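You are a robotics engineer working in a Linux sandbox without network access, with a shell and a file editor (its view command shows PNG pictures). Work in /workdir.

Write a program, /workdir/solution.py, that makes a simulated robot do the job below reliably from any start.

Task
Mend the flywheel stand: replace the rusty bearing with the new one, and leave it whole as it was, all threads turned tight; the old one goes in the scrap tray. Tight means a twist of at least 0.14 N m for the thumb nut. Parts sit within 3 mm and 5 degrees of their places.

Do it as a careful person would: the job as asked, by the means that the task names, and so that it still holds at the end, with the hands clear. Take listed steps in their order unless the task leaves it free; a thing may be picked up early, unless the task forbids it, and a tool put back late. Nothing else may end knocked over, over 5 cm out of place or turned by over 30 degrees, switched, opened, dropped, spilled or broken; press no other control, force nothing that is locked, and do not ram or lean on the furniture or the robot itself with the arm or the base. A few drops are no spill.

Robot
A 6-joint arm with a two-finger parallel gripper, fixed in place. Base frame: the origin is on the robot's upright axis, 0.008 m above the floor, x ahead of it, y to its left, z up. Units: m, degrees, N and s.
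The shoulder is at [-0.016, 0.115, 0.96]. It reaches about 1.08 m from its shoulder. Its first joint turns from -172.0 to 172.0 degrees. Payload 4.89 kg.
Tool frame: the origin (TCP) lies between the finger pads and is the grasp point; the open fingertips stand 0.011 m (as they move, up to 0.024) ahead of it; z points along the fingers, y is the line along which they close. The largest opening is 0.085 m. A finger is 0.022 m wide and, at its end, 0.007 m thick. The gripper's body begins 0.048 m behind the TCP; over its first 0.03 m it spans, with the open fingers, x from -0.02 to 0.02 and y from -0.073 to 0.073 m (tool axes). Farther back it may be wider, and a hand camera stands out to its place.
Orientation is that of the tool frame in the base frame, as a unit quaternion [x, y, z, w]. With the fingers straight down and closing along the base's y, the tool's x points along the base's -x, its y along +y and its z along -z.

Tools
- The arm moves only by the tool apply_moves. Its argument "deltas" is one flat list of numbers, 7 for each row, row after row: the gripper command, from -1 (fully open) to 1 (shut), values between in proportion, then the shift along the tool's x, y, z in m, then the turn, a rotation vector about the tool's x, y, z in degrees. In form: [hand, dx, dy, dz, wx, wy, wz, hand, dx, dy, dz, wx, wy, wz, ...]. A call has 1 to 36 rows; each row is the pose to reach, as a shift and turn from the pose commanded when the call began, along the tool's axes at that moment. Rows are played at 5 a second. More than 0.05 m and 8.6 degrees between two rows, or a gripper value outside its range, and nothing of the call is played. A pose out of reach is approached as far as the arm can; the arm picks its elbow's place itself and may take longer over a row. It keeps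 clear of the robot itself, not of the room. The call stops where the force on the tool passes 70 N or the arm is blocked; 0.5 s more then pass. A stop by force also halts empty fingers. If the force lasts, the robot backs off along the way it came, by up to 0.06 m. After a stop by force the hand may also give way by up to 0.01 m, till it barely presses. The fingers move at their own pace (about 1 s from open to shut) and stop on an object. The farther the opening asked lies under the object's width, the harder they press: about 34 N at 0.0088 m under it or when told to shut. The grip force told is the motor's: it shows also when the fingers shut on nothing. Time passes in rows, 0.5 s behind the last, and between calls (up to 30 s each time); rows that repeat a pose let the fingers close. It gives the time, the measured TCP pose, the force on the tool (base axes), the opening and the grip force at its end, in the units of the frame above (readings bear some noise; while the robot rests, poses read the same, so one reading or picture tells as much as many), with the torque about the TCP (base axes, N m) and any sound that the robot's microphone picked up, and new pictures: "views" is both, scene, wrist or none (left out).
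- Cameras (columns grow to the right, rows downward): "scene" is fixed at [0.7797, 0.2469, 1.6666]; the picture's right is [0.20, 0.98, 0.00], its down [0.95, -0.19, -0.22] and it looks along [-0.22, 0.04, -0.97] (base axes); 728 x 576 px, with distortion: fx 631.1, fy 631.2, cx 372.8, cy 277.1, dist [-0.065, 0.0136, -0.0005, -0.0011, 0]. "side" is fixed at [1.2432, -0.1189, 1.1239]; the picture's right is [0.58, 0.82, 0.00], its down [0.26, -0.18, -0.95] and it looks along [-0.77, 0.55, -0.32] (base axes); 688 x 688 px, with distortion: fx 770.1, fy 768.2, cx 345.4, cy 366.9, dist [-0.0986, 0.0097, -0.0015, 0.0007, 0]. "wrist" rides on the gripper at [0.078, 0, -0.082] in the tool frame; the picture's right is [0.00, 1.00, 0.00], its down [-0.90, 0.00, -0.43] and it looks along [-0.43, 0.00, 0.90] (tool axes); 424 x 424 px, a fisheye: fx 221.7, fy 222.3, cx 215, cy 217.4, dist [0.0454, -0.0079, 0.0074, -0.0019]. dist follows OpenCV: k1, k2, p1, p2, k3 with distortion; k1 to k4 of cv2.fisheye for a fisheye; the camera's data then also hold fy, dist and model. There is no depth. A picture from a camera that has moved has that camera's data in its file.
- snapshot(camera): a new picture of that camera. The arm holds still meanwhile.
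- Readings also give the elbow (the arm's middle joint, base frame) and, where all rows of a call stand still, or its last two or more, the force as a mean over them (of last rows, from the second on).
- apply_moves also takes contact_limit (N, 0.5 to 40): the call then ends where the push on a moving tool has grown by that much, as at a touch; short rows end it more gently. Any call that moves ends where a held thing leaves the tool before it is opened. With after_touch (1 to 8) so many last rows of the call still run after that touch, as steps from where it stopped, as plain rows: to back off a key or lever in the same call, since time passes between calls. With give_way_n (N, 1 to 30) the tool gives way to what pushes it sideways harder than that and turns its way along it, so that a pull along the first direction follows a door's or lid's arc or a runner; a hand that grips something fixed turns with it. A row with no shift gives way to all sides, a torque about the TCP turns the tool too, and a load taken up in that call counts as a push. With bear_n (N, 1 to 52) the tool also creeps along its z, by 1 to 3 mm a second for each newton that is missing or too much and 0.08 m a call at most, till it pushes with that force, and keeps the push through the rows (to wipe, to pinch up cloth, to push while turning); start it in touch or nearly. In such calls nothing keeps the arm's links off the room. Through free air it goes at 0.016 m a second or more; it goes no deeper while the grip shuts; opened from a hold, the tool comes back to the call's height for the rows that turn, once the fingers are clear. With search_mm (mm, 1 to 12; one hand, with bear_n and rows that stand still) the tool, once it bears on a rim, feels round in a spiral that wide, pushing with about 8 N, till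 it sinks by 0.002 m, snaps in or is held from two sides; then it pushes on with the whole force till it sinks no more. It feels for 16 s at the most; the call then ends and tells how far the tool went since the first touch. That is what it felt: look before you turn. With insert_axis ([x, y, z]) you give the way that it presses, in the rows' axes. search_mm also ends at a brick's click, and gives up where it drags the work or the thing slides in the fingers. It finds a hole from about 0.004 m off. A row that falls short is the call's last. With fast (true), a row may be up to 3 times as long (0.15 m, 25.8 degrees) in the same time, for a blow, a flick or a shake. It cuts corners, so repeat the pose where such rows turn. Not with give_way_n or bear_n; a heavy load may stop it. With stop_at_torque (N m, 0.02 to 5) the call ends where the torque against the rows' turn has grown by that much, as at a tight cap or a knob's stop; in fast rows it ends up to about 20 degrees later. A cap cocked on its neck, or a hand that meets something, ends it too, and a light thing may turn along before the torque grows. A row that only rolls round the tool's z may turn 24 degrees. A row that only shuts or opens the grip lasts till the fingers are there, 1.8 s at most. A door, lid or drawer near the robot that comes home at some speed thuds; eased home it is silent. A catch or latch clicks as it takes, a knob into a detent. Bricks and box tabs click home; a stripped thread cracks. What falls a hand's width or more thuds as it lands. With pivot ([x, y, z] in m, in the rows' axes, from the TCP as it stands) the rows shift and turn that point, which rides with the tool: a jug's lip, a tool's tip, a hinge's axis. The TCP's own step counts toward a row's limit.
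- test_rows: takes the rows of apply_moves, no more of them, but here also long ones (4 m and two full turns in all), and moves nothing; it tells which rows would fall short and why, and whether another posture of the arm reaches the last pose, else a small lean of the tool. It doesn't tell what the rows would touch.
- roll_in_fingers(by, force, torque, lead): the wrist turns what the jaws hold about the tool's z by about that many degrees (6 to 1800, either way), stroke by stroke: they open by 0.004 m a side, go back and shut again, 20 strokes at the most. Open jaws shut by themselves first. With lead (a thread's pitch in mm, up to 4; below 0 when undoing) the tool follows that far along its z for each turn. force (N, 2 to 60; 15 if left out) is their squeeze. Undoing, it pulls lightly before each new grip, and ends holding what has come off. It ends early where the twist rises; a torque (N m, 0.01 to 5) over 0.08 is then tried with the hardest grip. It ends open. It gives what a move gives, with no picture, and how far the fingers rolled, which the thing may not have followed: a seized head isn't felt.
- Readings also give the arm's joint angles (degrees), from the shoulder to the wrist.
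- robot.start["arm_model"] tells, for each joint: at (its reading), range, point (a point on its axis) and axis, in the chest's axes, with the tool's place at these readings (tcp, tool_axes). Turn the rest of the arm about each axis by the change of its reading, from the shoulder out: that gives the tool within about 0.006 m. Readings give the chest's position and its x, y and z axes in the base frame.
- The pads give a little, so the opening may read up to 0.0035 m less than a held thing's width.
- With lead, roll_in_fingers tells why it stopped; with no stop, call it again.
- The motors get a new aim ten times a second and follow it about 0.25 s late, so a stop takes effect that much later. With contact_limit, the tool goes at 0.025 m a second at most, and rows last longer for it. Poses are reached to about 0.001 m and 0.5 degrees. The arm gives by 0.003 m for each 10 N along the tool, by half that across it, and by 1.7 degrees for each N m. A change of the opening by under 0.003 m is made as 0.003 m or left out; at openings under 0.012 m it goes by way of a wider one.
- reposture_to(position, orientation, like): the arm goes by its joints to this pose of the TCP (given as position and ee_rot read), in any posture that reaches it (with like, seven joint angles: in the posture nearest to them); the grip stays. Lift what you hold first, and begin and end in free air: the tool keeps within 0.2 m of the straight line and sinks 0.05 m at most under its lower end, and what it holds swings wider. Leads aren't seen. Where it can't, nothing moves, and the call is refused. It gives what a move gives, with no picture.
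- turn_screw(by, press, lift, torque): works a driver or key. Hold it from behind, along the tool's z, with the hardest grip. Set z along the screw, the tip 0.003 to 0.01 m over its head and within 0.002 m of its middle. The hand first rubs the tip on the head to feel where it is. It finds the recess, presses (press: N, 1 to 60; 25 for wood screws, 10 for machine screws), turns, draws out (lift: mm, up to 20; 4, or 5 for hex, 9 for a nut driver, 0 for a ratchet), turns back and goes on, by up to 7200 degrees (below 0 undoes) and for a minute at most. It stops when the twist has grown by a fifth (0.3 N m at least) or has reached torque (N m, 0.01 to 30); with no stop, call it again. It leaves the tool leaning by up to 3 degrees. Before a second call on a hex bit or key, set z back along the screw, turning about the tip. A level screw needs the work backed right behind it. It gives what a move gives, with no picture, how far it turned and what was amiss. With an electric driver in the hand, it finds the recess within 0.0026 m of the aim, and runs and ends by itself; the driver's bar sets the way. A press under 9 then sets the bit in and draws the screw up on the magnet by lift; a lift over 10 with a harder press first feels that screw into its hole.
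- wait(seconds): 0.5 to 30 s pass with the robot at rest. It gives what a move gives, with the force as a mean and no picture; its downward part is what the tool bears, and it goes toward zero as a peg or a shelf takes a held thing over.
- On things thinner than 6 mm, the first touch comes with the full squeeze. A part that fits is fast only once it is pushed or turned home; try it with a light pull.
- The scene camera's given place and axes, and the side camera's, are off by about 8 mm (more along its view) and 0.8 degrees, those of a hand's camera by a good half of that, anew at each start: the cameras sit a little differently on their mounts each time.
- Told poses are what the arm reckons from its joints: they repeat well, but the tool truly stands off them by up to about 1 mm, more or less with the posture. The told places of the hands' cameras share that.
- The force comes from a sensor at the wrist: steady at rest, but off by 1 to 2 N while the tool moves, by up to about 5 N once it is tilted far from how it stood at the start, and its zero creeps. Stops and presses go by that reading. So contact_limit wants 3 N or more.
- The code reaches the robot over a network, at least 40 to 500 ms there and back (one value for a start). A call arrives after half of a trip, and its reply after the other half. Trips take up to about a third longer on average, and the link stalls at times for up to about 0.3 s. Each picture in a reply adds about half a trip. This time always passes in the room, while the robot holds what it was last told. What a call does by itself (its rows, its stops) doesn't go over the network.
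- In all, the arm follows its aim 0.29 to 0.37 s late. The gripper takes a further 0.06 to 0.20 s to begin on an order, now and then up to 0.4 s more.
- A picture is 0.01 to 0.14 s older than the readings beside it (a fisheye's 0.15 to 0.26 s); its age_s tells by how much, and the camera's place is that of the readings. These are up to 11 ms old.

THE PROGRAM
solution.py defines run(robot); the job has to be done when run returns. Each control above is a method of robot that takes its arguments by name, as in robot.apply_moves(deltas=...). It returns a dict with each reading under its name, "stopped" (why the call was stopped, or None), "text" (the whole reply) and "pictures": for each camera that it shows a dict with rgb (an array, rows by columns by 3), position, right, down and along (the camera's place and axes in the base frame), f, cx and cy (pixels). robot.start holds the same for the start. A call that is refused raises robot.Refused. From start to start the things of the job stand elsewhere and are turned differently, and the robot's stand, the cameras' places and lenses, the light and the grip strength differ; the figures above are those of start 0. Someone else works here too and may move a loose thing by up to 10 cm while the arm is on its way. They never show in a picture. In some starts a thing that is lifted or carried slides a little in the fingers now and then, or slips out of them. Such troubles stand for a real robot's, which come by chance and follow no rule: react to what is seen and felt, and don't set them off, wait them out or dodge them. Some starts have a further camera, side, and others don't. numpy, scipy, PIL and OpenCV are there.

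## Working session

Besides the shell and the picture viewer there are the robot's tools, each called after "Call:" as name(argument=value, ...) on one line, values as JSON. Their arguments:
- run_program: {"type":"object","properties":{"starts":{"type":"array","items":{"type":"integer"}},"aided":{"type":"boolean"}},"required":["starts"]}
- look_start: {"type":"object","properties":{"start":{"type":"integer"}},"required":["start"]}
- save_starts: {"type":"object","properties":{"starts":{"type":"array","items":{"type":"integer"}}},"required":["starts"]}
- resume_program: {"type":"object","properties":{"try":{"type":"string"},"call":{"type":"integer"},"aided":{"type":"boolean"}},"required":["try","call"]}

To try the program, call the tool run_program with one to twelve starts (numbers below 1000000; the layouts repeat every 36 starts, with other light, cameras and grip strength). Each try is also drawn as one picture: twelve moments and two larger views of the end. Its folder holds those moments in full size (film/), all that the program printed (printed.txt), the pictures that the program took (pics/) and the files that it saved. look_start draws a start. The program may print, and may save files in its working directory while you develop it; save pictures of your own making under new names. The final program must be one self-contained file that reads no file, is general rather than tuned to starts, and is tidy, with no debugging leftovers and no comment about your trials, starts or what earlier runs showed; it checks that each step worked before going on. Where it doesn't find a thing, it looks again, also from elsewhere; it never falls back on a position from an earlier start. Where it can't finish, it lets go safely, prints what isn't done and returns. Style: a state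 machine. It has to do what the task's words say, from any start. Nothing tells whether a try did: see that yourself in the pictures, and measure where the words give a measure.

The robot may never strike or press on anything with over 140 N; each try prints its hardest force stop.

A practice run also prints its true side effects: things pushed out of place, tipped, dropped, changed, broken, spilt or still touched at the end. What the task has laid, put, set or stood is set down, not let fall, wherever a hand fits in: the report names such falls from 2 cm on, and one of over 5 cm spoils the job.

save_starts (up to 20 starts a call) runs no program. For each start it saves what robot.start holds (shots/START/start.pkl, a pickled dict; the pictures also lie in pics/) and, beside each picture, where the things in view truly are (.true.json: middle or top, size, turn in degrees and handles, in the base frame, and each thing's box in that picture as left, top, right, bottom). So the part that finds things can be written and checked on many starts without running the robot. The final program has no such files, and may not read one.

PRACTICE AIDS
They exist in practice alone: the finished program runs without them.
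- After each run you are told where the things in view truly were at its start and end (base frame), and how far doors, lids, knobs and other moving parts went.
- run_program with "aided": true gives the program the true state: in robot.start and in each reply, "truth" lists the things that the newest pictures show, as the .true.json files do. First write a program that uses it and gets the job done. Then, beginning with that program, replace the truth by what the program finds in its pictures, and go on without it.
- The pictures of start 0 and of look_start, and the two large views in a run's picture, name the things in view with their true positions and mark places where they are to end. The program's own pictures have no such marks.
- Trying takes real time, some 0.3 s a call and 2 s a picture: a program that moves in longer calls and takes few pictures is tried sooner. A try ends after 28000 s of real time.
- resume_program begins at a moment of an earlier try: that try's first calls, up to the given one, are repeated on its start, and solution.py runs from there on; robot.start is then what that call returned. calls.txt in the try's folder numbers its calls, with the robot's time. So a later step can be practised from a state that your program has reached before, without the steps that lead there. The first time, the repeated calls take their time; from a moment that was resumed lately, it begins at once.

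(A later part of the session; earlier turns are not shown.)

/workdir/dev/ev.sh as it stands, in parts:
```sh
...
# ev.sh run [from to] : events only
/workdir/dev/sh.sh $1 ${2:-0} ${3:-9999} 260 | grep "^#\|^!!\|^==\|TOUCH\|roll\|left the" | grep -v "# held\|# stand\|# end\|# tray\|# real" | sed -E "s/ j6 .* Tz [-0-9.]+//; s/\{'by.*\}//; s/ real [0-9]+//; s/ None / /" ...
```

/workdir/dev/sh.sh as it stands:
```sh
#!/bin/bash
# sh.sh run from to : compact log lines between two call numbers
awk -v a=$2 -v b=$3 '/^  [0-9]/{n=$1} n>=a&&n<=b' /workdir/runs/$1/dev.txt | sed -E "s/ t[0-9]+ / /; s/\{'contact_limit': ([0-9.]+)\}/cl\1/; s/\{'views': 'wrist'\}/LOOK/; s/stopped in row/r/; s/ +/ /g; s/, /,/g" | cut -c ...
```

Call:
run_program(starts=[39,41,43,44,47,49,56,59,60,64,68,73], aided=true)

```text
start 39: the program ran to its end; ended at 925 s after 270 calls; force stops 0; side effects: none; picture: runs/041_start39/film.png
truly, at the start (base frame, m): flywheel stand base middle [0.596, 0.623, 0.809], turned -25.0 degrees; new bearing middle [0.758, 0.488, 0.774], turned -179.0 degrees; brass flywheel middle [0.596, 0.623, 0.819], turned -25.0 degrees; thumb nut middle [0.596, 0.623, 0.843], turned -25.0 degrees; scrap top [0.457, 0.731, 0.773], turned -31.0 degrees
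truly, at the end (base frame, m): flywheel stand base middle [0.596, 0.623, 0.809], turned -25.0 degrees; new bearing middle [0.596, 0.623, 0.805], turned -165.0 degrees; brass flywheel middle [0.595, 0.623, 0.819], turned -24.0 degrees; thumb nut middle [0.596, 0.623, 0.843], turned -67.0 degrees; rusty bearing middle [0.457, 0.733, 0.778], turned -96.0 degrees; scrap top [0.457, 0.731, 0.773], turned -31.0 degrees
truly, parts that move: stapler arm turns from 0 (shut) to 9 (open) degrees: -0 at the start, -0 to -0 on the way, -0 at the end; pencil sharpener crank turns from 0 (shut) to 360 (open) degrees: 0 at the start, 0 to 0 on the way, 0 at the end; filament printer start button slides from 0 (shut) to 2 (open) mm: -0 at the start, -0 to -0 on the way, -0 at the end; filament printer switch turns from -11 (shut) to 11 (open) degrees: -11 at the start, -11 to -11 on the way, -11 at the end; pencil clamp slides from 0 (shut) to 20 (open) mm: 20 at the start, 20 to 20 on the way, 20 at the end; battery test button slides from 0 (shut) to 2 (open) mm: -0 at the start, -0 to -0 on the way, -0 at the end; calculator point key slides from 0 (shut) to 2 (open) mm: -0 at the start, -0 to -0 on the way, -0 at the end
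Done: the new bearing is in, the nut is tight, the old bearing lies in the tray.

start 41: the program ran to its end; ended at 924 s after 320 calls; force stops 0; side effects: none; picture: runs/041_start41/film.png
truly, at the start (base frame, m): flywheel stand base middle [0.546, 0.634, 0.806], turned -27.0 degrees; new bearing middle [0.716, 0.601, 0.771], turned -120.0 degrees; brass flywheel middle [0.546, 0.634, 0.816], turned -27.0 degrees; thumb nut middle [0.546, 0.634, 0.843], turned 23.0 degrees; scrap top [0.407, 0.704, 0.77], turned -62.0 degrees
truly, at the end (base frame, m): flywheel stand base middle [0.546, 0.634, 0.806], turned -27.0 degrees; new bearing middle [0.546, 0.634, 0.802], turned -61.0 degrees; brass flywheel middle [0.547, 0.634, 0.816], turned -26.0 degrees; thumb nut middle [0.546, 0.634, 0.842], turned -67.0 degrees; rusty bearing middle [0.406, 0.704, 0.775], turned 49.0 degrees; scrap top [0.407, 0.704, 0.77], turned -62.0 degrees
truly, parts that move: pencil sharpener crank turns from 0 (shut) to 360 (open) degrees: 0 at the start, 0 to 0 on the way, 0 at the end; stapler arm turns from 0 (shut) to 9 (open) degrees: -0 at the start, -0 to -0 on the way, -0 at the end; pencil clamp slides from 0 (shut) to 20 (open) mm: 20 at the start, 20 to 20 on the way, 20 at the end; battery test button slides from 0 (shut) to 2 (open) mm: -0 at the start, -0 to -0 on the way, -0 at the end; calculator zero key slides from 0 (shut) to 2 (open) mm: -0 at the start, -0 to -0 on the way, -0 at the end; calculator one key slides from 0 (shut) to 2 (open) mm: -0 at the start, -0 to -0 on the way, -0 at the end; calculator point key slides from 0 (shut) to 2 (open) mm: -0 at the start, -0 to -0 on the way, -0 at the end
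put on the nut: the thumb nut has slid in the fingers
put on the nut: the thumb nut has slid in the fingers
fetch the nut: the thumb nut did not come down where it should
Done: the new bearing is in, the nut is tight, the old bearing lies in the tray.

start 43: the program ran to its end; ended at 802 s after 268 calls; force stops 0; side effects: none; picture: runs/041_start43/film.png
truly, at the start (base frame, m): flywheel stand base middle [0.221, 0.813, 0.803], turned 7.0 degrees; new bearing middle [0.412, 0.791, 0.768], turned 88.0 degrees; brass flywheel middle [0.221, 0.813, 0.813], turned 7.0 degrees; thumb nut middle [0.221, 0.813, 0.838], turned 7.0 degrees; scrap top [0.068, 0.821, 0.767], turned -28.0 degrees
truly, at the end (base frame, m): flywheel stand base middle [0.221, 0.813, 0.803], turned 7.0 degrees; new bearing middle [0.221, 0.813, 0.799], turned 100.0 degrees; brass flywheel middle [0.221, 0.813, 0.813], turned 7.0 degrees; thumb nut middle [0.221, 0.813, 0.839], turned -52.0 degrees; rusty bearing middle [0.067, 0.82, 0.772], turned 90.0 degrees; scrap top [0.068, 0.821, 0.767], turned -28.0 degrees
truly, parts that move: stapler arm turns from 0 (shut) to 9 (open) degrees: -0 at the start, -0 to -0 on the way, -0 at the end; pencil sharpener crank turns from 0 (shut) to 360 (open) degrees: 0 at the start, 0 to 0 on the way, 0 at the end; filament printer switch turns from -11 (shut) to 11 (open) degrees: -11 at the start, -11 to -11 on the way, -11 at the end; filament printer start button slides from 0 (shut) to 2 (open) mm: -0 at the start, -0 to -0 on the way, -0 at the end; pencil clamp slides from 0 (shut) to 20 (open) mm: 20 at the start, 20 to 20 on the way, 20 at the end; pens drawer slides from 0 (shut) to 404 (open) mm: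 65.7 at the start, 65.7 to 65.7 on the way, 65.7 at the end; battery test button slides from 0 (shut) to 2 (open) mm: -0 at the start, -0 to -0 on the way, -0 at the end
Done: the new bearing is in, the nut is tight, the old bearing lies in the tray.

start 44: the program ran to its end; ended at 878 s after 274 calls; force stops 0; side effects: none; picture: runs/041_start44/film.png
truly, at the start (base frame, m): flywheel stand base middle [0.15, 0.875, 0.799], turned 7.0 degrees; new bearing middle [0.36, 0.919, 0.763], turned -69.0 degrees; brass flywheel middle [0.15, 0.875, 0.808], turned 7.0 degrees; thumb nut middle [0.15, 0.875, 0.834], turned 7.0 degrees; scrap top [-0.015, 0.871, 0.762], turned 1.0 degrees
truly, at the end (base frame, m): flywheel stand base middle [0.15, 0.875, 0.799], turned 7.0 degrees; new bearing middle [0.15, 0.875, 0.795], turned -58.0 degrees; brass flywheel middle [0.15, 0.875, 0.808], turned 7.0 degrees; thumb nut middle [0.15, 0.875, 0.834], turned 17.0 degrees; rusty bearing middle [-0.016, 0.873, 0.767], turned -67.0 degrees; scrap top [-0.015, 0.871, 0.762], turned 1.0 degrees
truly, parts that move: stapler arm turns from 0 (shut) to 9 (open) degrees: -0 at the start, -0 to -0 on the way, -0 at the end; pencil sharpener crank turns from 0 (shut) to 360 (open) degrees: 0 at the start, 0 to 0 on the way, 0 at the end; filament printer start button slides from 0 (shut) to 2 (open) mm: -0 at the start, -0 to -0 on the way, -0 at the end; filament printer switch turns from -11 (shut) to 11 (open) degrees: -11 at the start, -11 to -11 on the way, -11 at the end; pencil clamp slides from 0 (shut) to 20 (open) mm: 20 at the start, 20 to 20 on the way, 20 at the end; pens drawer slides from 0 (shut) to 404 (open) mm: 27.9 at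 the start, 27.9 to 27.9 on the way, 27.9 at the end; battery test button slides from 0 (shut) to 2 (open) mm: -0 at the start, -0 to -0 on the way, -0 at the end; calculator equals key slides from 0 (shut) to 2 (open) mm: -0 at the start, -0 to -0 on the way, -0 at the end
Done: the new bearing is in, the nut is tight, the old bearing lies in the tray.

start 47: the program ran to its end; ended at 851 s after 292 calls; force stops 0; side effects: none; picture: runs/041_start47/film.png
truly, at the start (base frame, m): flywheel stand base middle [0.608, 0.592, 0.802], turned -44.0 degrees; new bearing middle [0.772, 0.584, 0.765], turned 153.0 degrees; brass flywheel middle [0.608, 0.592, 0.811], turned -44.0 degrees; thumb nut middle [0.608, 0.592, 0.839], turned -159.0 degrees; scrap top [0.468, 0.691, 0.764], turned -56.0 degrees
truly, at the end (base frame, m): flywheel stand base middle [0.607, 0.592, 0.802], turned -44.0 degrees; new bearing middle [0.607, 0.592, 0.797], turned 159.0 degrees; brass flywheel middle [0.608, 0.592, 0.811], turned -44.0 degrees; thumb nut middle [0.607, 0.592, 0.837], turned -120.0 degrees; rusty bearing middle [0.467, 0.692, 0.769], turned 41.0 degrees; scrap top [0.468, 0.691, 0.764], turned -56.0 degrees
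truly, parts that move: stapler arm turns from 0 (shut) to 9 (open) degrees: -0 at the start, -0 to -0 on the way, -0 at the end; pencil sharpener crank turns from 0 (shut) to 360 (open) degrees: 0 at the start, 0 to 0 on the way, 0 at the end; filament printer switch turns from -11 (shut) to 11 (open) degrees: -11 at the start, -11 to -11 on the way, -11 at the end; filament printer start button slides from 0 (shut) to 2 (open) mm: -0 at the start, -0 to -0 on the way, -0 at the end; pencil clamp slides from 0 (shut) to 20 (open) mm: 20 at the start, 20 to 20 on the way, 20 at the end; pens drawer slides from 0 (shut) to 404 (open) mm: 0 at the start, 0 to 0 on the way, 0 at the end; calculator zero key slides from 0 (shut) to 2 (open) mm: -0 at the start, -0 to -0 on the way, -0 at the end; battery test button slides from 0 (shut) to 2 (open) mm: -0 at the start, -0 to -0 on the way, -0 at the end
fetch the nut: the thumb nut is no longer where it was
Done: the new bearing is in, the nut is tight, the old bearing lies in the tray.

start 49: the program ran to its end; ended at 582 s after 207 calls; force stops 0; side effects: fw bearing is still touched; picture: runs/041_start49/film.png
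truly, at the start (base frame, m): flywheel stand base middle [0.35, 0.802, 0.805], turned -16.0 degrees; new bearing middle [0.548, 0.765, 0.769], turned 128.0 degrees; brass flywheel middle [0.35, 0.802, 0.815], turned -16.0 degrees; thumb nut middle [0.35, 0.802, 0.84], turned -16.0 degrees; scrap top [0.174, 0.814, 0.768], turned -9.0 degrees
truly, at the end (base frame, m): flywheel stand base middle [0.628, 0.698, 0.813], turned 55.0 degrees; new bearing middle [0.628, 0.698, 0.81], turned -150.0 degrees; brass flywheel middle [0.47, 0.747, 0.781], turned -25.0 degrees; thumb nut middle [0.076, 0.9, 0.772], turned -177.0 degrees; rusty bearing middle [0.175, 0.816, 0.773], turned -86.0 degrees; scrap top [0.174, 0.814, 0.768], turned -9.0 degrees; expired library card middle [0.581, 1.011, 0.809], turned 83.0 degrees; finisher medal middle [0.678, 1.01, 0.766], turned 83.0 degrees; expired bus card middle [0.55, 1.015, 0.809], turned 83.0 degrees; card rack middle [0.552, 1.015, 0.778], turned -7.0 degrees; expired gym card middle [0.519, 1.018, 0.809], turned 83.0 degrees; battery test button middle [0.801, 0.997, 0.788], slid to -0.0 (shut 0.0, open 0.002); pencil sharpener crank middle [0.438, 1.033, 0.834], turned to 0.0 degrees (shut 0.0, open 360.0); battery tester middle [0.807, 1.052, 0.798], turned -7.0 degrees; finisher medal middle [0.689, 1.1, 0.766], turned 83.0 degrees; pencil clamp middle [0.453, 1.087, 0.871], slid to 0.02 (shut 0.0, open 0.02)
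truly, parts that move: pencil sharpener crank turns from 0 (shut) to 360 (open) degrees: 0 at the start, 0 to 0 on the way, 0 at the end; stapler arm turns from 0 (shut) to 9 (open) degrees: -0 at the start, -0 to -0 on the way, -0 at the end; pencil clamp slides from 0 (shut) to 20 (open) mm: 20 at the start, 20 to 20 on the way, 20 at the end; battery test button slides from 0 (shut) to 2 (open) mm: -0 at the start, -0 to -0 on the way, -0 at the end; filament printer start button slides from 0 (shut) to 2 (open) mm: -0 at the start, -0 to -0 on the way, -0 at the end; pens drawer slides from 0 (shut) to 404 (open) mm: 59.7 at the start, 59.7 to 59.7 on the way, 59.7 at the end; filament printer switch turns from -11 (shut) to 11 (open) degrees: -11 at the start, -11 to -11 on the way, -11 at the end; calculator zero key slides from 0 (shut) to 2 (open) mm: -0 at the start, -0 to -0 on the way, -0 at the end
press the bearing home: a move was stopped (stopped in row 6: the held thing left the tool; the commanded pose is now the measured one)
put on the bearing: the hand cannot get over the stand
fetch the new bearing: the new bearing did not come down where it should
fetch the new bearing: the new bearing did not come down where it should
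fetch the new bearing: the new bearing did not come down where it should
fetch the new bearing: there is no room for the new bearing
fetch the new bearing: there is no room for the new bearing
fetch the new bearing: there is no room for the new bearing
fetch the new bearing: there is no room for the new bearing
fetch the new bearing: there is no room for the new bearing
fetch the new bearing: there is no room for the new bearing
fetch the new bearing: there is no room for the new bearing
put down: there is no room for the new bearing
put down: there is no room for the new bearing
put down: there is no room for the new bearing
Not done:
- fetch the new bearing
- put on the bearing
- press the bearing home
- fetch the flywheel
- put on the flywheel
- check the flywheel
- align the flywheel
- fetch the nut
- put on the nut
- tighten the nut
- check the nut
- check the scrap again

start 56: the program ran to its end; ended at 915 s after 272 calls; force stops 0; side effects: none; picture: runs/041_start56/film.png
truly, at the start (base frame, m): flywheel stand base middle [0.112, 0.874, 0.799], turned -3.0 degrees; new bearing middle [0.258, 0.935, 0.765], turned -179.0 degrees; brass flywheel middle [0.112, 0.874, 0.809], turned -3.0 degrees; thumb nut middle [0.112, 0.874, 0.834], turned -3.0 degrees; scrap top [-0.015, 0.829, 0.764], turned -17.0 degrees
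truly, at the end (base frame, m): flywheel stand base middle [0.112, 0.875, 0.799], turned -3.0 degrees; new bearing middle [0.112, 0.875, 0.795], turned -171.0 degrees; brass flywheel middle [0.112, 0.875, 0.809], turned -3.0 degrees; thumb nut middle [0.112, 0.875, 0.834], turned -109.0 degrees; rusty bearing middle [-0.017, 0.829, 0.769], turned 82.0 degrees; scrap top [-0.015, 0.829, 0.764], turned -17.0 degrees
truly, parts that move: stapler arm turns from 0 (shut) to 9 (open) degrees: -0 at the start, -0 to -0 on the way, -0 at the end; pencil sharpener crank turns from 0 (shut) to 360 (open) degrees: 0 at the start, 0 to 0 on the way, 0 at the end; filament printer start button slides from 0 (shut) to 2 (open) mm: -0 at the start, -0 to -0 on the way, -0 at the end; filament printer switch turns from -11 (shut) to 11 (open) degrees: -11 at the start, -11 to -11 on the way, -11 at the end; pencil clamp slides from 0 (shut) to 20 (open) mm: 20 at the start, 20 to 20 on the way, 20 at the end; pens drawer slides from 0 (shut) to 404 (open) mm: 62.4 at the start, 62.4 to 62.4 on the way, 62.4 at the end
Done: the new bearing is in, the nut is tight, the old bearing lies in the tray.

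start 59: the program ran to its end; ended at 819 s after 268 calls; force stops 0; side effects: none; picture: runs/041_start59/film.png
truly, at the start (base frame, m): flywheel stand base middle [0.733, 0.568, 0.807], turned -29.0 degrees; new bearing middle [0.896, 0.596, 0.771], turned -100.0 degrees; brass flywheel middle [0.733, 0.568, 0.817], turned -29.0 degrees; thumb nut middle [0.733, 0.568, 0.843], turned 114.0 degrees; scrap top [0.591, 0.661, 0.77], turned -21.0 degrees
truly, at the end (base frame, m): flywheel stand base middle [0.733, 0.568, 0.807], turned -29.0 degrees; new bearing middle [0.733, 0.568, 0.803], turned -96.0 degrees; brass flywheel middle [0.733, 0.569, 0.817], turned -30.0 degrees; thumb nut middle [0.733, 0.568, 0.842], turned 54.0 degrees; rusty bearing middle [0.591, 0.663, 0.775], turned -81.0 degrees; scrap top [0.591, 0.661, 0.77], turned -21.0 degrees
truly, parts that move: pencil sharpener crank turns from 0 (shut) to 360 (open) degrees: 0 at the start, 0 to 0 on the way, 0 at the end; stapler arm turns from 0 (shut) to 9 (open) degrees: -0 at the start, -0 to -0 on the way, -0 at the end; pencil clamp slides from 0 (shut) to 20 (open) mm: 20 at the start, 20 to 20 on the way, 20 at the end; filament printer start button slides from 0 (shut) to 2 (open) mm: -0 at the start, -0 to -0 on the way, -0 at the end; filament printer switch turns from -11 (shut) to 11 (open) degrees: -11 at the start, -11 to -11 on the way, -11 at the end
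Done: the new bearing is in, the nut is tight, the old bearing lies in the tray.

start 60: the program ran to its end; ended at 780 s after 271 calls; force stops 0; side effects: none; picture: runs/041_start60/film.png
truly, at the start (base frame, m): flywheel stand base middle [0.271, 0.835, 0.805], turned 1.0 degrees; new bearing middle [0.37, 0.773, 0.77], turned -92.0 degrees; brass flywheel middle [0.271, 0.835, 0.814], turned 1.0 degrees; thumb nut middle [0.271, 0.835, 0.84], turned 177.0 degrees; scrap top [0.136, 0.785, 0.769], turned 21.0 degrees
truly, at the end (base frame, m): flywheel stand base middle [0.271, 0.835, 0.805], turned 1.0 degrees; new bearing middle [0.272, 0.836, 0.801], turned -164.0 degrees; brass flywheel middle [0.272, 0.836, 0.814], turned 2.0 degrees; thumb nut middle [0.271, 0.835, 0.839], turned -129.0 degrees; rusty bearing middle [0.135, 0.785, 0.774], turned -45.0 degrees; scrap top [0.136, 0.785, 0.769], turned 21.0 degrees
truly, parts that move: pencil sharpener crank turns from 0 (shut) to 360 (open) degrees: 0 at the start, 0 to 0 on the way, 0 at the end; pencil clamp slides from 0 (shut) to 20 (open) mm: 20 at the start, 20 to 20 on the way, 20 at the end; stapler arm turns from 0 (shut) to 9 (open) degrees: -0 at the start, -0 to -0 on the way, -0 at the end; battery test button slides from 0 (shut) to 2 (open) mm: -0 at the start, -0 to -0 on the way, -0 at the end; calculator zero key slides from 0 (shut) to 2 (open) mm: -0 at the start, -0 to -0 on the way, -0 at the end; calculator one key slides from 0 (shut) to 2 (open) mm: -0 at the start, -0 to -0 on the way, -0 at the end; calculator point key slides from 0 (shut) to 2 (open) mm: -0 at the start, -0 to -0 on the way, -0 at the end
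Done: the new bearing is in, the nut is tight, the old bearing lies in the tray.

start 64: the program ran to its end; ended at 860 s after 271 calls; force stops 0; side effects: none; picture: runs/041_start64/film.png
truly, at the start (base frame, m): flywheel stand base middle [0.201, 0.876, 0.8], turned -7.0 degrees; new bearing middle [0.383, 0.909, 0.766], turned 163.0 degrees; brass flywheel middle [0.201, 0.876, 0.809], turned -7.0 degrees; thumb nut middle [0.201, 0.876, 0.834], turned -141.0 degrees; scrap top [0.072, 0.867, 0.765], turned 8.0 degrees
truly, at the end (base frame, m): flywheel stand base middle [0.201, 0.876, 0.8], turned -7.0 degrees; new bearing middle [0.201, 0.876, 0.796], turned 173.0 degrees; brass flywheel middle [0.201, 0.876, 0.809], turned -7.0 degrees; thumb nut middle [0.201, 0.876, 0.833], turned 160.0 degrees; rusty bearing middle [0.072, 0.868, 0.77], turned -71.0 degrees; scrap top [0.072, 0.867, 0.765], turned 8.0 degrees
truly, parts that move: pencil sharpener crank turns from 0 (shut) to 360 (open) degrees: 0 at the start, 0 to 0 on the way, 0 at the end; stapler arm turns from 0 (shut) to 9 (open) degrees: -0 at the start, -0 to -0 on the way, -0 at the end; battery test button slides from 0 (shut) to 2 (open) mm: -0 at the start, -0 to -0 on the way, -0 at the end; pencil clamp slides from 0 (shut) to 20 (open) mm: 20 at the start, 20 to 20 on the way, 20 at the end; calculator zero key slides from 0 (shut) to 2 (open) mm: -0 at the start, -0 to -0 on the way, -0 at the end
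Done: the new bearing is in, the nut is tight, the old bearing lies in the tray.

start 68: the program ran to its end; ended at 812 s after 270 calls; force stops 0; side effects: none; picture: runs/041_start68/film.png
truly, at the start (base frame, m): flywheel stand base middle [0.415, 0.768, 0.801], turned -6.0 degrees; new bearing middle [0.547, 0.731, 0.766], turned -160.0 degrees; brass flywheel middle [0.415, 0.768, 0.811], turned -6.0 degrees; thumb nut middle [0.415, 0.768, 0.838], turned -60.0 degrees; scrap top [0.277, 0.822, 0.766], turned -43.0 degrees
truly, at the end (base frame, m): flywheel stand base middle [0.415, 0.768, 0.801], turned -6.0 degrees; new bearing middle [0.415, 0.768, 0.797], turned 169.0 degrees; brass flywheel middle [0.415, 0.768, 0.811], turned -6.0 degrees; thumb nut middle [0.415, 0.768, 0.836], turned -67.0 degrees; rusty bearing middle [0.276, 0.823, 0.771], turned 75.0 degrees; scrap top [0.277, 0.822, 0.766], turned -43.0 degrees
truly, parts that move: stapler arm turns from 0 (shut) to 9 (open) degrees: -0 at the start, -0 to -0 on the way, -0 at the end; pencil sharpener crank turns from 0 (shut) to 360 (open) degrees: 0 at the start, 0 to 0 on the way, 0 at the end; filament printer start button slides from 0 (shut) to 2 (open) mm: -0 at the start, -0 to -0 on the way, -0 at the end; filament printer switch turns from -11 (shut) to 11 (open) degrees: -11 at the start, -11 to -11 on the way, -11 at the end; pencil clamp slides from 0 (shut) to 20 (open) mm: 20 at the start, 20 to 20 on the way, 20 at the end; pens drawer slides from 0 (shut) to 404 (open) mm: 0 at the start, 0 to 0 on the way, 0 at the end; battery test button slides from 0 (shut) to 2 (open) mm: -0 at the start, -0 to -0 on the way, -0 at the end
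Done: the new bearing is in, the nut is tight, the old bearing lies in the tray.

start 73: the program ran to its end; ended at 889 s after 299 calls; force stops 0; side effects: none; picture: runs/041_start73/film.png
truly, at the start (base frame, m): flywheel stand base middle [0.251, 0.88, 0.8], turned 13.0 degrees; new bearing middle [0.417, 0.846, 0.765], turned -154.0 degrees; brass flywheel middle [0.251, 0.88, 0.809], turned 13.0 degrees; thumb nut middle [0.251, 0.88, 0.834], turned 94.0 degrees; scrap top [0.108, 0.889, 0.765], turned -11.0 degrees; scrap tray middle [0.108, 0.889, 0.77], turned -11.0 degrees
truly, at the end (base frame, m): flywheel stand base middle [0.25, 0.88, 0.8], turned 13.0 degrees; new bearing middle [0.251, 0.881, 0.796], turned -144.0 degrees; brass flywheel middle [0.251, 0.881, 0.809], turned 12.0 degrees; thumb nut middle [0.25, 0.88, 0.833], turned 163.0 degrees; rusty bearing middle [0.108, 0.891, 0.769], turned -66.0 degrees; scrap top [0.108, 0.889, 0.765], turned -11.0 degrees; scrap tray middle [0.108, 0.889, 0.77], turned -11.0 degrees
truly, parts that move: stapler arm turns from 0 (shut) to 9 (open) degrees: -0 at the start, -0 to -0 on the way, -0 at the end; pencil sharpener crank turns from 0 (shut) to 360 (open) degrees: 0 at the start, 0 to 0 on the way, 0 at the end; filament printer start button slides from 0 (shut) to 2 (open) mm: -0 at the start, -0 to -0 on the way, -0 at the end; filament printer switch turns from -11 (shut) to 11 (open) degrees: -11 at the start, -11 to -11 on the way, -11 at the end; pencil clamp slides from 0 (shut) to 20 (open) mm: 20 at the start, 20 to 20 on the way, 20 at the end; battery test button slides from 0 (shut) to 2 (open) mm: -0 at the start, -0 to -0 on the way, -0 at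 the end
fetch the flywheel: the flywheel is no longer where it was
Done: the new bearing is in, the nut is tight, the old bearing lies in the tray.
```

```bash
cd /workdir/dev && n=$(grep "== put on the bearing" ../runs/041_start49/dev.txt | head -1 | awk '{print $7}'); ./sh.sh 041_start49 $((n+6)) $((n+52)) 175 | grep -v "LOOK\|# stand" | sed -E 's/ j6 [-0-9.]+//; s/ Tz [-0-9.]+//' | cut -c1-150
```

```text
 138 mv2 cl8 [349.7 801.7 877.8] [61. -0.3 -0. ] F [0.1,0.0,0.8] w31.7 39.1 
 139 mv1 cl8 [349.5 801.7 874.5] [61. -0.3 -0. ] F [0.2,0.0,0.3] w31.7 38.5 
 140 mv13 cl12 [349.4 801.5 855.2] [61. -0.1 -0.2] F [-0.8,-2.0,9.5] w31.7 38.6 
 141 mv3 [349.4 801.5 855.2] [61. 0. -0.3] F [0.3,-0.2,0.88] w36.4 0.1 
 142 mv4 [349.3 801.6 892.8] [61. 0. -0.3] F [-0.1,0.1,0.6] w36.4 0.1 
== press the bearing home call 142 real 456
 143 mv1 [349.5 801.7 899. ] [61. 0. -0.3] F [-0.1,-0.2,0.2] w36.4 0.0 
 144 mv1 [349.5 801.7 898.8] [61. 0. -0.3] F [-0.08,-0.27,0.37] w36.4 0.0 
 146 mv4 [349.5 801.7 898.8] [61. 0. -0.3] F [-0.06,-0.25,0.33] w17.6 0.0 
 147 mv4 cl8 [349.3 801.4 884.1] [61. 0. -0.3] F [0.0,-0.4,0.5] w17.6 0.0 
 148 mv2 cl8 [350.6 802.4 875.7] [61. 0. -0.3] F [0.1,-0.1,0.6] w17.6 0.1 
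 149 mv1 cl8 [349.8 802.2 872.9] [61. 0. -0.3] F [0.1,-0.1,1.1] w17.6 0.0 
 150 mv26 cl4.0 [349.8 802.3 863.2] [61. 0. -0.3] F [0.0,-0.3,1.1] w17.6 0.0 r 8: TOUCH
 151 mv1 [349.7 802.4 875.4] [61. 0. -0.3] F [0.5,-0.1,0.8] w17.6 0.0 
# feel 75.7
 152 mv2 [349.7 802.4 871.2] [61. 0. -0.3] F [0.2,0.4,0.8] w17.6 0.0 
 153 mv2 [349.9 802.4 867.2] [61. 0. -0.3] F [0.3,-0.3,1.0] w17.6 0.0 
 154 mv2 [349.6 802.3 863.3] [61. 0. -0.3] F [-0.2,0.0,1.3] w17.6 0.1 
 155 mv2 [349.6 802.3 863.2] [61. 0. -0.3] F [-0.5,-1.0,8.2] w17.6 0.1 
 156 mv2 [349.5 802.4 861.2] [61. -0.1 -0.2] F [-1.0,-2.0,11.7] w17.6 0.0 
 157 mv2 [349.5 802.4 860.9] [61. -0.1 -0.2] F [-1.3,-3.2,17.7] w17.6 0.1 
 158 mv2 [349.5 802.3 860. ] [61. -0.2 -0.3] F [-2.2,-4.5,23.2] w17.6 0.4 
 159 mv2 [349.4 802.3 858.4] [60.9 -0.2 -0.3] F [-3.0,-5.5,26.6] w17.6 1.0 
 160 mv2 [349.5 802.4 855.1] [60.9 -0.2 -0.3] F [-3.4,-6.8,27.7] w18.0 1.2 
 161 mv2 [349.4 802.4 851.5] [60.9 -0.2 -0.3] F [-3.5,-6.8,28.2] w18.0 1.5 
 162 mv2 [349.4 802.4 847.5] [60.9 -0.2 -0.3] F [-3.4,-6.5,27.9] w18.0 1.1 
 163 mv2 [349.5 802.3 843.3] [60.9 -0.2 -0.3] F [-3.5,-6.4,27.9] w18.0 1.4 
 164 mv2 [349.7 802.2 839. ] [60.9 -0.1 -0.2] F [-5.1,-7.4,28.7] w18.0 1.1 
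 165 mv2 [349.6 802.2 835.3] [60.9 -0.1 -0.2] F [-3.8,-6.5,28.2] w17.6 1.4 
 166 mv2 [349.6 802.3 830.4] [60.9 -0.2 -0.3] F [-2.9,-6.0,27.9] w18.0 0.7 
 167 mv2 [349.8 802.3 829.9] [60.9 -0.2 -0.1] F [-5.2,-8.2,33.3] w18.0 1.4 
 168 mv2 [350. 802.2 830. ] [61. -0.4 0. ] F [-4.2,-9.2,41.0] w15.7 10.0 
 169 mv9 [349.7 802.5 832.8] [61. -0.1 -0.1] F [0.1,-0.2,0.6] w16.7 0.1 r 6: the held thing left the tool
!! press the bearing home: a move was stopped (r 6: the held thing left the tool; the commanded pose is now the measured one)
== fetch the new bearing call 169 real 487
 170 mv6 [349.5 802.5 899.4] [61. -0.2 0. ] F [0.0,-0.3,0.1] w16.7 0.2 
 171 mv1 [349.5 802.6 898.2] [61. -0.1 -0.1] F [-0.1,-0.1,0.0] w16.7 0.0 
 173 mv3 [349.5 802.6 898.3] [61. -0.1 -0.1] F [-0.17,-0.13,0.06] w16.7 0.0 
 174 mv4 cl8 [349.4 802.3 882.7] [61. -0.1 -0.1] F [0.2,-1.1,0.8] w16.7 0.1 
 175 mv2 cl8 [349.4 802. 877.3] [61. -0.1 -0.1] F [0.8,-0.4,1.0] w16.7 0.0 
 176 mv2 cl8 [349.3 802.4 871.9] [61. -0.1 -0.1] F [0.3,-0.7,0.9] w16.7 0.0 
 177 mv25 cl4.0 [349.6 802.4 830.1] [61. -0.1 -0.1] F [0.2,-0.5,1.5] w16.7 0.1 r 24: TOUCH
 178 mv1 [349.7 802.5 842. ] [61. -0.1 -0.1] F [0.1,-0.2,1.0] w16.7 0.0 
# feel 42.5
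 179 mv4 [349.7 802.5 842. ] [61. -0.1 -0.1] F [-0.05,-0.26,0.69] w44.8 0.1 
 180 mv1 cl8 [349.6 802.6 844.8] [61. -0.1 -0.1] F [0.2,-0.2,0.5] w44.8 0.1 
 181 mv2 cl8 [349.7 802.5 837.8] [61. -0.1 -0.1] F [0.4,0.0,0.7] w44.8 0.1 
 182 mv1 cl8 [349.4 802.4 833.6] [61. -0.1 -0.1] F [0.4,-0.1,0.5] w44.8 0.2 
 183 mv5 cl5 [349.5 802.2 820.4] [61. -0.1 -0.1] F [0.2,-0.3,1.0] w44.8 0.1 
 184 mv6 [350. 802. 820.6] [61. -0.1 -0.1] F [1.53,-1.23,1.0] w31.7 39.2 
```

```bash
cd /workdir/dev && ./sh.sh 041_start49 185 190 175 | sed -E 's/ j6 [-0-9.]+//' | cut -c1-130; for d in ../runs/029* ../runs/041* ../runs/017*; do awk '/== pull the old/{f=1} /== scrap the old/{if(f&&!g){print p; g=1}} {p=$0}' $d/dev.txt | sed -E 's/.*F \[[^,]*,[^,]*, ([-0-9.]+)\].*/\1/' | tr '\n' '/'; awk '/== press the/{f=1} /== fetch the fly/{f=0} f' $d/dev.txt | grep " mv2 " | sed -E 's/.*F \[[^,]*,[^,]*, ([-0-9.]+)\].*/\1/' | awk '{a[NR]=$1} END{printf "%s,%s  ", a[NR-4], a[NR]}'; done; echo; grep -n "rusty\|pull" ../runs/00[1-9]*/printed.txt | head -5 | cut -c1-200
```

```text
 185 mv16 cl30 [349.8 802.8 881.5] [61. -0.1 -0.1] F [0.1,0.2,-15.2] Tz 0.01 w31.7 38.5 
 186 mv2 LOOK [349.8 802.8 881.4] [61. -0.1 -0.1] F [-0.01,0.08,-15.04] Tz 0.01 w31.7 39.2 
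# held new bearing [ -0.1 0. -24.6] pitch -0.1 0.0 ERR [-196.2 41.8 -16.2] mm true yaw 128.0 tilt 0
== put on the bearing call 186 real 508
 187 mv1 [350. 803.2 897.7] [61. -0.1 -0.1] F [0.0,-0.5,-15.1] Tz 0.02 w31.7 38.5 
 188 mv1 [350.2 802. 899. ] [61. -0.1 -0.1] F [-0.3,-0.3,-15.0] Tz 0.01 w31.7 38.7 
 189 mv2 LOOK [350.1 802. 899. ] [61. -0.1 -0.1] F [-0.1,-0.34,-14.89] Tz 0.01 w31.7 38.9 
 190 mv2 [413. 806.8 900. ] [57.7 -0.2 0.1] F [0.0,-0.1,-14.9] Tz 0.02 w31.7 38.4 
-0.5/19.1,28.7  -0.5/28.4,34.9  -1.3/18.5,28.1  0.3/25.8,36.4  -0.6/28.8,41.6  -0.6/14.1,25.8  -1.7/12.9,24.5  -1.1/24.8,34.8  -0.5/14.3,24.6  -1.0/19.8,29.6  0.2/22.1,32.2  -0.8/13.2,19.0  -0.9/21.7,35.1  -0.8/12.6,19.0  -1.4/15.9,27.4  -0.7/28.6,38.5  -0.8/18.5,30.3  0.1/-14.76,-14.85  -1.0/22.3,32.9  -0.2/12.9,26.8  -0.1/19.2,29.9  0.2/21.5,26.9  -0.5/22.9,33.9  -0.8/27.0,33.1  ,  -0.9/21.7,33.0  -0.4/21.4,31.9  -0.5/22.1,32.2  -0.4/16.8,25.7  -0.6/22.7,33.9  0.3/13.4,19.0  -0.6/13.9,26.1  -1.5/,  -1.2/27.7,40.9  -0.7/17.1,26.1  -0.5/17.1,30.5  
../runs/005_start9/printed.txt:21:    {'name': 'rusty bearing', 'centre': [0.316, 0.783, 0.803], 'size': [0.032, 0.032, 0.01], 'yaw': 1.0, 'tilt': 0, 'foot_top_z': [0.798, 0.808]}
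../runs/005_start9/printed.txt:29:    {'name': 'rusty bearing', 'centre': [0.316, 0.783, 0.803], 'size': [0.032, 0.032, 0.01], 'yaw': 1.0, 'tilt': 0, 'foot_top_z': [0.798, 0.808]}
../runs/005_start9/printed.txt:43:    {'name': 'rusty bearing', 'centre': [0.316, 0.783, 0.803], 'size': [0.032, 0.032, 0.01], 'yaw': 1.0, 'tilt': 0, 'foot_top_z': [0.798, 0.808]}
../runs/005_start9/printed.txt:62:    {'name': 'rusty bearing', 'centre': [0.316, 0.783, 0.803], 'size': [0.032, 0.032, 0.01], 'yaw': 1.0, 'tilt': 0, 'foot_top_z': [0.798, 0.808]}
../runs/006_start9/printed.txt:12:    {'name': 'rusty bearing', 'centre': [0.316, 0.783, 0.865], 'size': [0.032, 0.032, 0.01], 'yaw': 1.0, 'tilt': 0, 'foot_top_z': [0.86, 0.871]}
```

```bash
cd /workdir && cat src/1_head.py && cat src/3_arm.py
```

```text
"""Mend the flywheel stand: swap its rusty bearing for the new one.

A state machine (class Job) takes off the thumb nut and the flywheel, parks both on the desk, pulls
the rusty bearing and lays it in the scrap tray, presses the new one home, puts the flywheel back
and tightens the nut. Things are found by their outlines, heights are felt, and every state checks
its own result. Lengths are in metres, angles in degrees, forces in newtons.
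"""
from collections import Counter, namedtuple

import cv2
import numpy as np
from scipy.optimize import least_squares
from scipy.spatial.transform import Rotation

# ---------------------------------------------------------------------------------------------
# Shapes, at nominal size. Their common scale and all their places are measured in each run.
# ---------------------------------------------------------------------------------------------

# An upright cylinder (half = radius) or box (half = half sides). With low == high: a mere rim.
Solid = namedtuple("Solid", "half low high")

Part = namedtuple("Part", [
    "name", "solids",
    "width",    # where it is gripped
    "height",
    "tips",     # height of the fingertips over its foot when it is gripped
    "seat",     # height of its foot over the desk when it is in place
    "rest",     # the same when it has just been set on the spindle
    "toppled",  # tilts at which it may come to lie after a fall, and from which it can be righted
    "clarity",  # least share of its outline that shows as edges
])

PLATE = Solid((0.0598, 0.0498), 0.005, 0.0166)
PLATE_TOP = 0.018
DISC_TOP = 0.042
SPINDLE_TOP = 0.082
SHAFT_WIDTH = 0.012
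THREAD_PITCH_MM = 1.25
TRAY = Solid((0.041, 0.041), 0.003, 0.018)
TRAY_FLOOR = 0.004

RACES = (Solid(0.016, 0.0005, 0.0098), Solid(0.013, 0.01, 0.01), Solid(0.0088, 0.01, 0.01),
         Solid(0.006, 0.01, 0.01))
DISC, HUB = Solid(0.0412, 0.0, 0.008), Solid(0.021, 0.009, 0.034)
BORE, POCKET = Solid(0.007, 0.034, 0.034), Solid(0.0167, 0.0, 0.0)
KNURL, COLLAR = Solid(0.015, 0.006, 0.0155), Solid(0.008, 0.0, 0.006)

NEW = Part("new bearing", RACES, width=0.032, height=0.010,
           tips=0.002, seat=0.032, rest=0.066, toppled=(40, 90), clarity=0.5)
OLD = NEW._replace(name="rusty bearing")
WHEEL = Part("flywheel", (DISC, HUB, BORE, POCKET), width=0.042, height=0.034,
             tips=0.012, seat=0.034, rest=0.034, toppled=(18, 129, 180), clarity=0.42)
NUT = Part("thumb nut", (KNURL, COLLAR, Solid(0.0045, 0.016, 0.016)), width=0.030, height=0.016,
           tips=0.004, seat=0.069, rest=0.0775, toppled=(40, 90, 180), clarity=0.5)

UP = np.array([0.0, 0.0, 1.0])


class Setback(Exception):
    """A step did not work out; the state machine decides what to try next."""


class Dropped(Setback):
    """The part that was in the fingers has left them."""


def pose_of(position, yaw=0.0, pitch=0.0, roll=0.0, scale=1.0):
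    """A pose is the array [x, y, z of the foot, yaw, pitch, roll, scale, stretch along its x]."""
    return np.array([*position, yaw, pitch, roll, scale, 0.0])


def leeway(x=0.0, y=0.0, z=0.0, yaw=0.0, pitch=0.0, roll=0.0, scale=0.0, stretch=0.0):
    """How far each entry of a guessed pose may be off; x and y go by the guess's own heading."""
    return np.array([x, y, z, yaw, pitch, roll, scale, stretch])


def turn_of(angles):
    return Rotation.from_euler("ZYX", angles, degrees=True)


def place(pose, points):
    size = pose[6] * np.array([1 + pose[7], 1 - pose[7], 1])
    return pose[:3] + turn_of(pose[3:6]).apply(points * size)


def axis_of(pose):
    return turn_of(pose[3:6]).apply(UP)


def tilt_of(pose):
    return np.degrees(np.arccos(np.clip(axis_of(pose)[2], -1, 1)))


def askew(pose):
    return tilt_of(pose) > 8


def upside_down(pose):
    return tilt_of(pose) > 150


def heading(angle):
    return np.stack([np.cos(np.radians(angle)), np.sin(np.radians(angle))], -1)


def angle_of(vector):
    return np.degrees(np.arctan2(vector[1], vector[0]))


def wrapped(angle, period=360):
    return (angle + period / 2) % period - period / 2


def apart(a, b):
    """Distance seen from above."""
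    return np.linalg.norm(np.asarray(a)[..., :2] - np.asarray(b)[..., :2], axis=-1)


def raised(solids, height):
    return tuple(Solid(s.half, s.low + height, s.high + height) for s in solids)


def outline(solid):
    """Points round a solid, seen from above, and their outward normals."""
    if np.isscalar(solid.half):
        normals = heading(np.linspace(0, 360, int(np.clip(solid.half * 2400, 16, 64)), False))
        return normals * solid.half, normals
    normals = np.repeat([[1.0, 0], [0, 1], [-1, 0], [0, -1]], 16, 0)
    along = np.tile(np.linspace(-0.82, 0.82, 16), 4)[:, None]
    return (normals + along * normals[:, ::-1]) * solid.half, normals


def at_height(points, z):
    return np.concatenate([points, np.full((*points.shape[:-1], 1), z)], -1)


def rims(solid):
    points = outline(solid)[0]
    return np.vstack([at_height(points, solid.low), at_height(points, solid.high)])


def covers(solid, pose, points, margin=0.0):
    """Which of the points lie within a solid, seen from above."""
    own = (points[..., :2] - pose[:2]) @ turn_of([pose[3], 0, 0]).as_matrix()[:2, :2] / pose[6]
    if np.isscalar(solid.half):
        return np.linalg.norm(own, axis=-1) < solid.half - margin
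    return (abs(own) < np.multiply(solid.half, [1 + pose[7], 1 - pose[7]]) - margin).all(-1)


def waist_of(part, pose):
    """The middle of the stretch by which a part is gripped."""
    return place(pose, UP * (part.tips + part.height) / 2)


def z_range(part, pose):
    z = place(pose, np.vstack([np.zeros(3), *map(rims, part.solids)]))[:, 2]
    return z.min(), z.max()


def lying(part, point, yaw, tilt, scale):
    """The pose of a part that lies, tilted towards `yaw`, with its waist over a point of the ground."""
    pose = pose_of(np.zeros(3), yaw, tilt, scale=scale)
    pose[:3] = point[:3] - np.r_[waist_of(part, pose)[:2], z_range(part, pose)[0]]
    return pose


def toppled_poses(part, point, scale):
    return [lying(part, point, yaw, tilt, scale) for tilt in part.toppled
            for yaw in range(0, 360, 45 if tilt <= 90 else 15 if tilt < 180 else 360)]


def grid_round(centre, half, cell):
    steps = np.arange(-half, half + cell / 2, cell)
    return np.stack(np.meshgrid(centre[0] + steps, centre[1] + steps), -1)


# ---------------------------------------------------------------------------------------------
# Moving. The hand's frame is the tool's, turned over: z points back up the fingers, and the
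# angles (0, 0, 0) mean fingers straight down, closing along the base's y.
# ---------------------------------------------------------------------------------------------

TURN_OVER = Rotation.from_euler("y", 180, degrees=True)
SHOULDER = np.array([0.06, 0.0, 0.96])  # on the axis of the first joint
ARM_LENGTH, WRIST_AHEAD, WRIST_ASIDE, TOOL_LENGTH = 0.8165, 0.0997, 0.134, 0.2422
WIDE_OPEN = 0.085
FINGER_HALF = 0.011
CAMERA_OUT = 0.078
STEEPEST = 56.0  # leaning farther, the wrist would come too near the desk


def tip_reach(opening):
    """How far the fingertips stand ahead of the TCP."""
    return np.interp(opening, [0, 0.018, 0.03, 0.042, 0.05, 0.06, 0.07, 0.085],
                     [0.0238, 0.0242, 0.0235, 0.0223, 0.0211, 0.0188, 0.0162, 0.011])


def reach(z, lean=0.0):
    """How far from the shoulder's axis the TCP gets at height z, the fingers leaning outward."""
    cos, sin = heading(lean)
    rise = z + TOOL_LENGTH * cos - WRIST_AHEAD * sin - SHOULDER[2]
    ahead = np.sqrt(ARM_LENGTH ** 2 - rise ** 2) + WRIST_AHEAD * cos + TOOL_LENGTH * sin
    return np.hypot(ahead, WRIST_ASIDE) - 0.003


def lean_for(point):
    """The least outward lean with which the hand can work on a part that stands here."""
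    for lean in np.linspace(0, STEEPEST, 20):
        if apart(point, SHOULDER) < reach(point[2] + 0.08, lean) - 0.015 * (lean > 0):
            break
    return lean


def within_reach(point, angles):
    """The point, or the nearest one that the TCP gets to with the hand at these angles."""
    outward = heading(angle_of(point - SHOULDER))
    lean = np.degrees(np.arcsin(turn_of(angles).apply(-UP)[:2] @ outward))
    share = min(1.0, reach(point[2], lean) / apart(point, SHOULDER))
    return np.r_[SHOULDER[:2] + (point[:2] - SHOULDER[:2]) * share, point[2]]


def arm_yaw(point):
    """The hand's yaw over a point with the last joint at zero; the camera then faces the robot."""
    aside = np.degrees(np.arcsin(min(1.0, WRIST_ASIDE / apart(point, SHOULDER))))
    return angle_of(point[:2] - SHOULDER[:2]) - aside


class Arm:
    """Moves in base coordinates, and keeps the latest readings."""

    def __init__(self, robot):
        self.robot = robot
        self.opening = WIDE_OPEN
        self.held_width = None
        self.mount = np.zeros(6)
        self.read(robot.start)

    def read(self, reply):
        self.position = np.array(reply["position"], float)
        self.turn = Rotation.from_quat(reply["ee_rot"]) * TURN_OVER
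        self.angles = self.turn.as_euler("ZYX", degrees=True)
        wound = reply["joint angles"][0] - reply["joint angles"][-1]
        self.angles[0] = wound + wrapped(self.angles[0] - wound)
        self.force = np.array(reply.get("mean force", reply["force"]), float)
        self.twist = reply["torque"][2]
        self.width = reply["gripper_width"]
        lost = "left the tool" in (reply.get("stopped") or "")
        if self.held_width is not None and (lost or self.width < self.held_width - 0.005):
            self.held_width = None
            raise Dropped("a part slipped out of the fingers")
        return reply

    def play(self, poses, **options):
        """Play one row for each (position, angles)."""
        back = (self.turn * TURN_OVER).inv()
        grip = np.clip(1 - 2 * self.opening / WIDE_OPEN, -1, 1)
        rows = [[grip, *back.apply(position - self.position),
                 *(back * turn_of(angles) * TURN_OVER).as_rotvec(degrees=True)]
                for position, angles in poses]
        deltas = [round(float(value), 6) for value in np.ravel(rows)]
        return self.read(self.robot.apply_moves(deltas=deltas, **options))

    def glide(self, position, angles=None, step=0.035, spin=7.5, **options):
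        """Go straight to a pose. Returns why the move was stopped, if it was."""
        angles = self.angles if angles is None else np.asarray(angles, float)
        for _ in range(8):
            # The arm is aimed in whole millimetres and half degrees.
            shift, swing = np.round(position - self.position, 3), angles - self.angles
            swing[abs(swing) < 0.35] = 0
            count = int(max(np.linalg.norm(shift) / step, np.abs(swing).sum() / spin)) + 1
            now = min(count, 20 if np.abs(swing).sum() > 150 else 36)
            poses = [(self.position + shift * k / count, self.angles + swing * k / count)
                     for k in range(1, count + 1)]
            poses[:-1] = [(within_reach(*pose), pose[1]) for pose in poses[:-1]]
            stopped = self.play(poses[:now], **options)["stopped"]
            if stopped or now == count:
                return stopped
        return "the arm does not get there"

    def move(self, position, angles=None, **options):
        """Go through free air."""
        stopped = self.glide(position, angles, **options)
        if stopped:
            raise Setback(f"a move was stopped ({stopped})")

    def descend(self, position, angles):
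        """Come down to a pose in stages, each of which takes out the last one's friction error."""
        for height in (0.011, 0.004, 0):
            self.move(position + UP * height, angles, step=0.005, contact_limit=8)

    def touch(self, position, angles=None, force=4.0, step=0.002):
        """Creep towards a pose; tells whether something was met."""
        return self.glide(position, angles, step, contact_limit=force) is not None

    def rise(self, z, step=0.012):
        if self.position[2] < z - 0.002:
            self.move(within_reach(np.r_[self.position[:2], z], self.angles), step=step)

    def pause(self, rows=2, **options):
        return self.play([(self.position, self.angles)] * rows, **options)

    def open(self, opening):
        self.held_width = None
        rows = 3 + int(abs(opening - self.width) / 0.015)
        self.opening = opening
        self.pause(rows)

    def grasp(self, width):
        """Shut with the full force on something that should be this wide."""
        self.opening = max(width - 0.012, 0)
        self.pause(6)
        if abs(self.width - width) > 0.003:
            felt = self.width
            self.open(width + 0.012)
            raise Setback(f"the fingers met {felt * 1000:.0f} mm instead of {width * 1000:.0f} mm")
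        self.held_width = self.width

    def wring(self, width, angle, spin, torque):
        """Grip, turn about the upright, and let go. Tells whether `torque` was met on the way."""
        self.grasp(width)
        stopped = self.glide(self.position, self.angles + [angle, 0, 0], spin=spin, stop_at_torque=torque)
        self.open(width + 0.011)
        return "torque" in (stopped or "")

    def feel_round(self):
        """Bear down on a rim, and spiral until the held part sinks."""
        down = (self.turn * TURN_OVER).inv().apply(-UP)
        self.pause(bear_n=6, search_mm=4, insert_axis=down.round(3).tolist())

    def roll(self, turns, force, torque):
        """Run a nut along its thread (below zero: off). Returns why that stopped, if it did."""
        self.held_width = None
        reply = self.read(self.robot.roll_in_fingers(
            by=360 * turns, lead=float(np.sign(turns)) * THREAD_PITCH_MM, force=force, torque=torque))
        self.opening = self.width
        return reply["stopped"]

    def look(self):
        """A picture from the resting hand, with the gripper masked out."""
        view = View(self.pause(views="wrist")["pictures"]["wrist"], self.mount)
        tip, inner = -tip_reach(self.width), self.width / 2
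        blocks = [((-0.022, 0.022), (y, y + 0.025), (0.045, 0.07)) for y in np.arange(-3, 3) * 0.025]
        for side in (-1, 1):
            blocks.append(((-0.012, 0.012), (side * inner, side * (inner + 0.009)), (tip, tip + 0.04)))
            blocks.append(((-0.02, 0.02), (side * inner, side * (inner + 0.035)), (tip + 0.036, 0.05)))
        for block in blocks:
            corners = np.stack(np.meshgrid(*(np.linspace(*span, 4) for span in block)), -1)
            view.hide(self.position + self.turn.apply(corners.reshape(-1, 3)))
        return view
```

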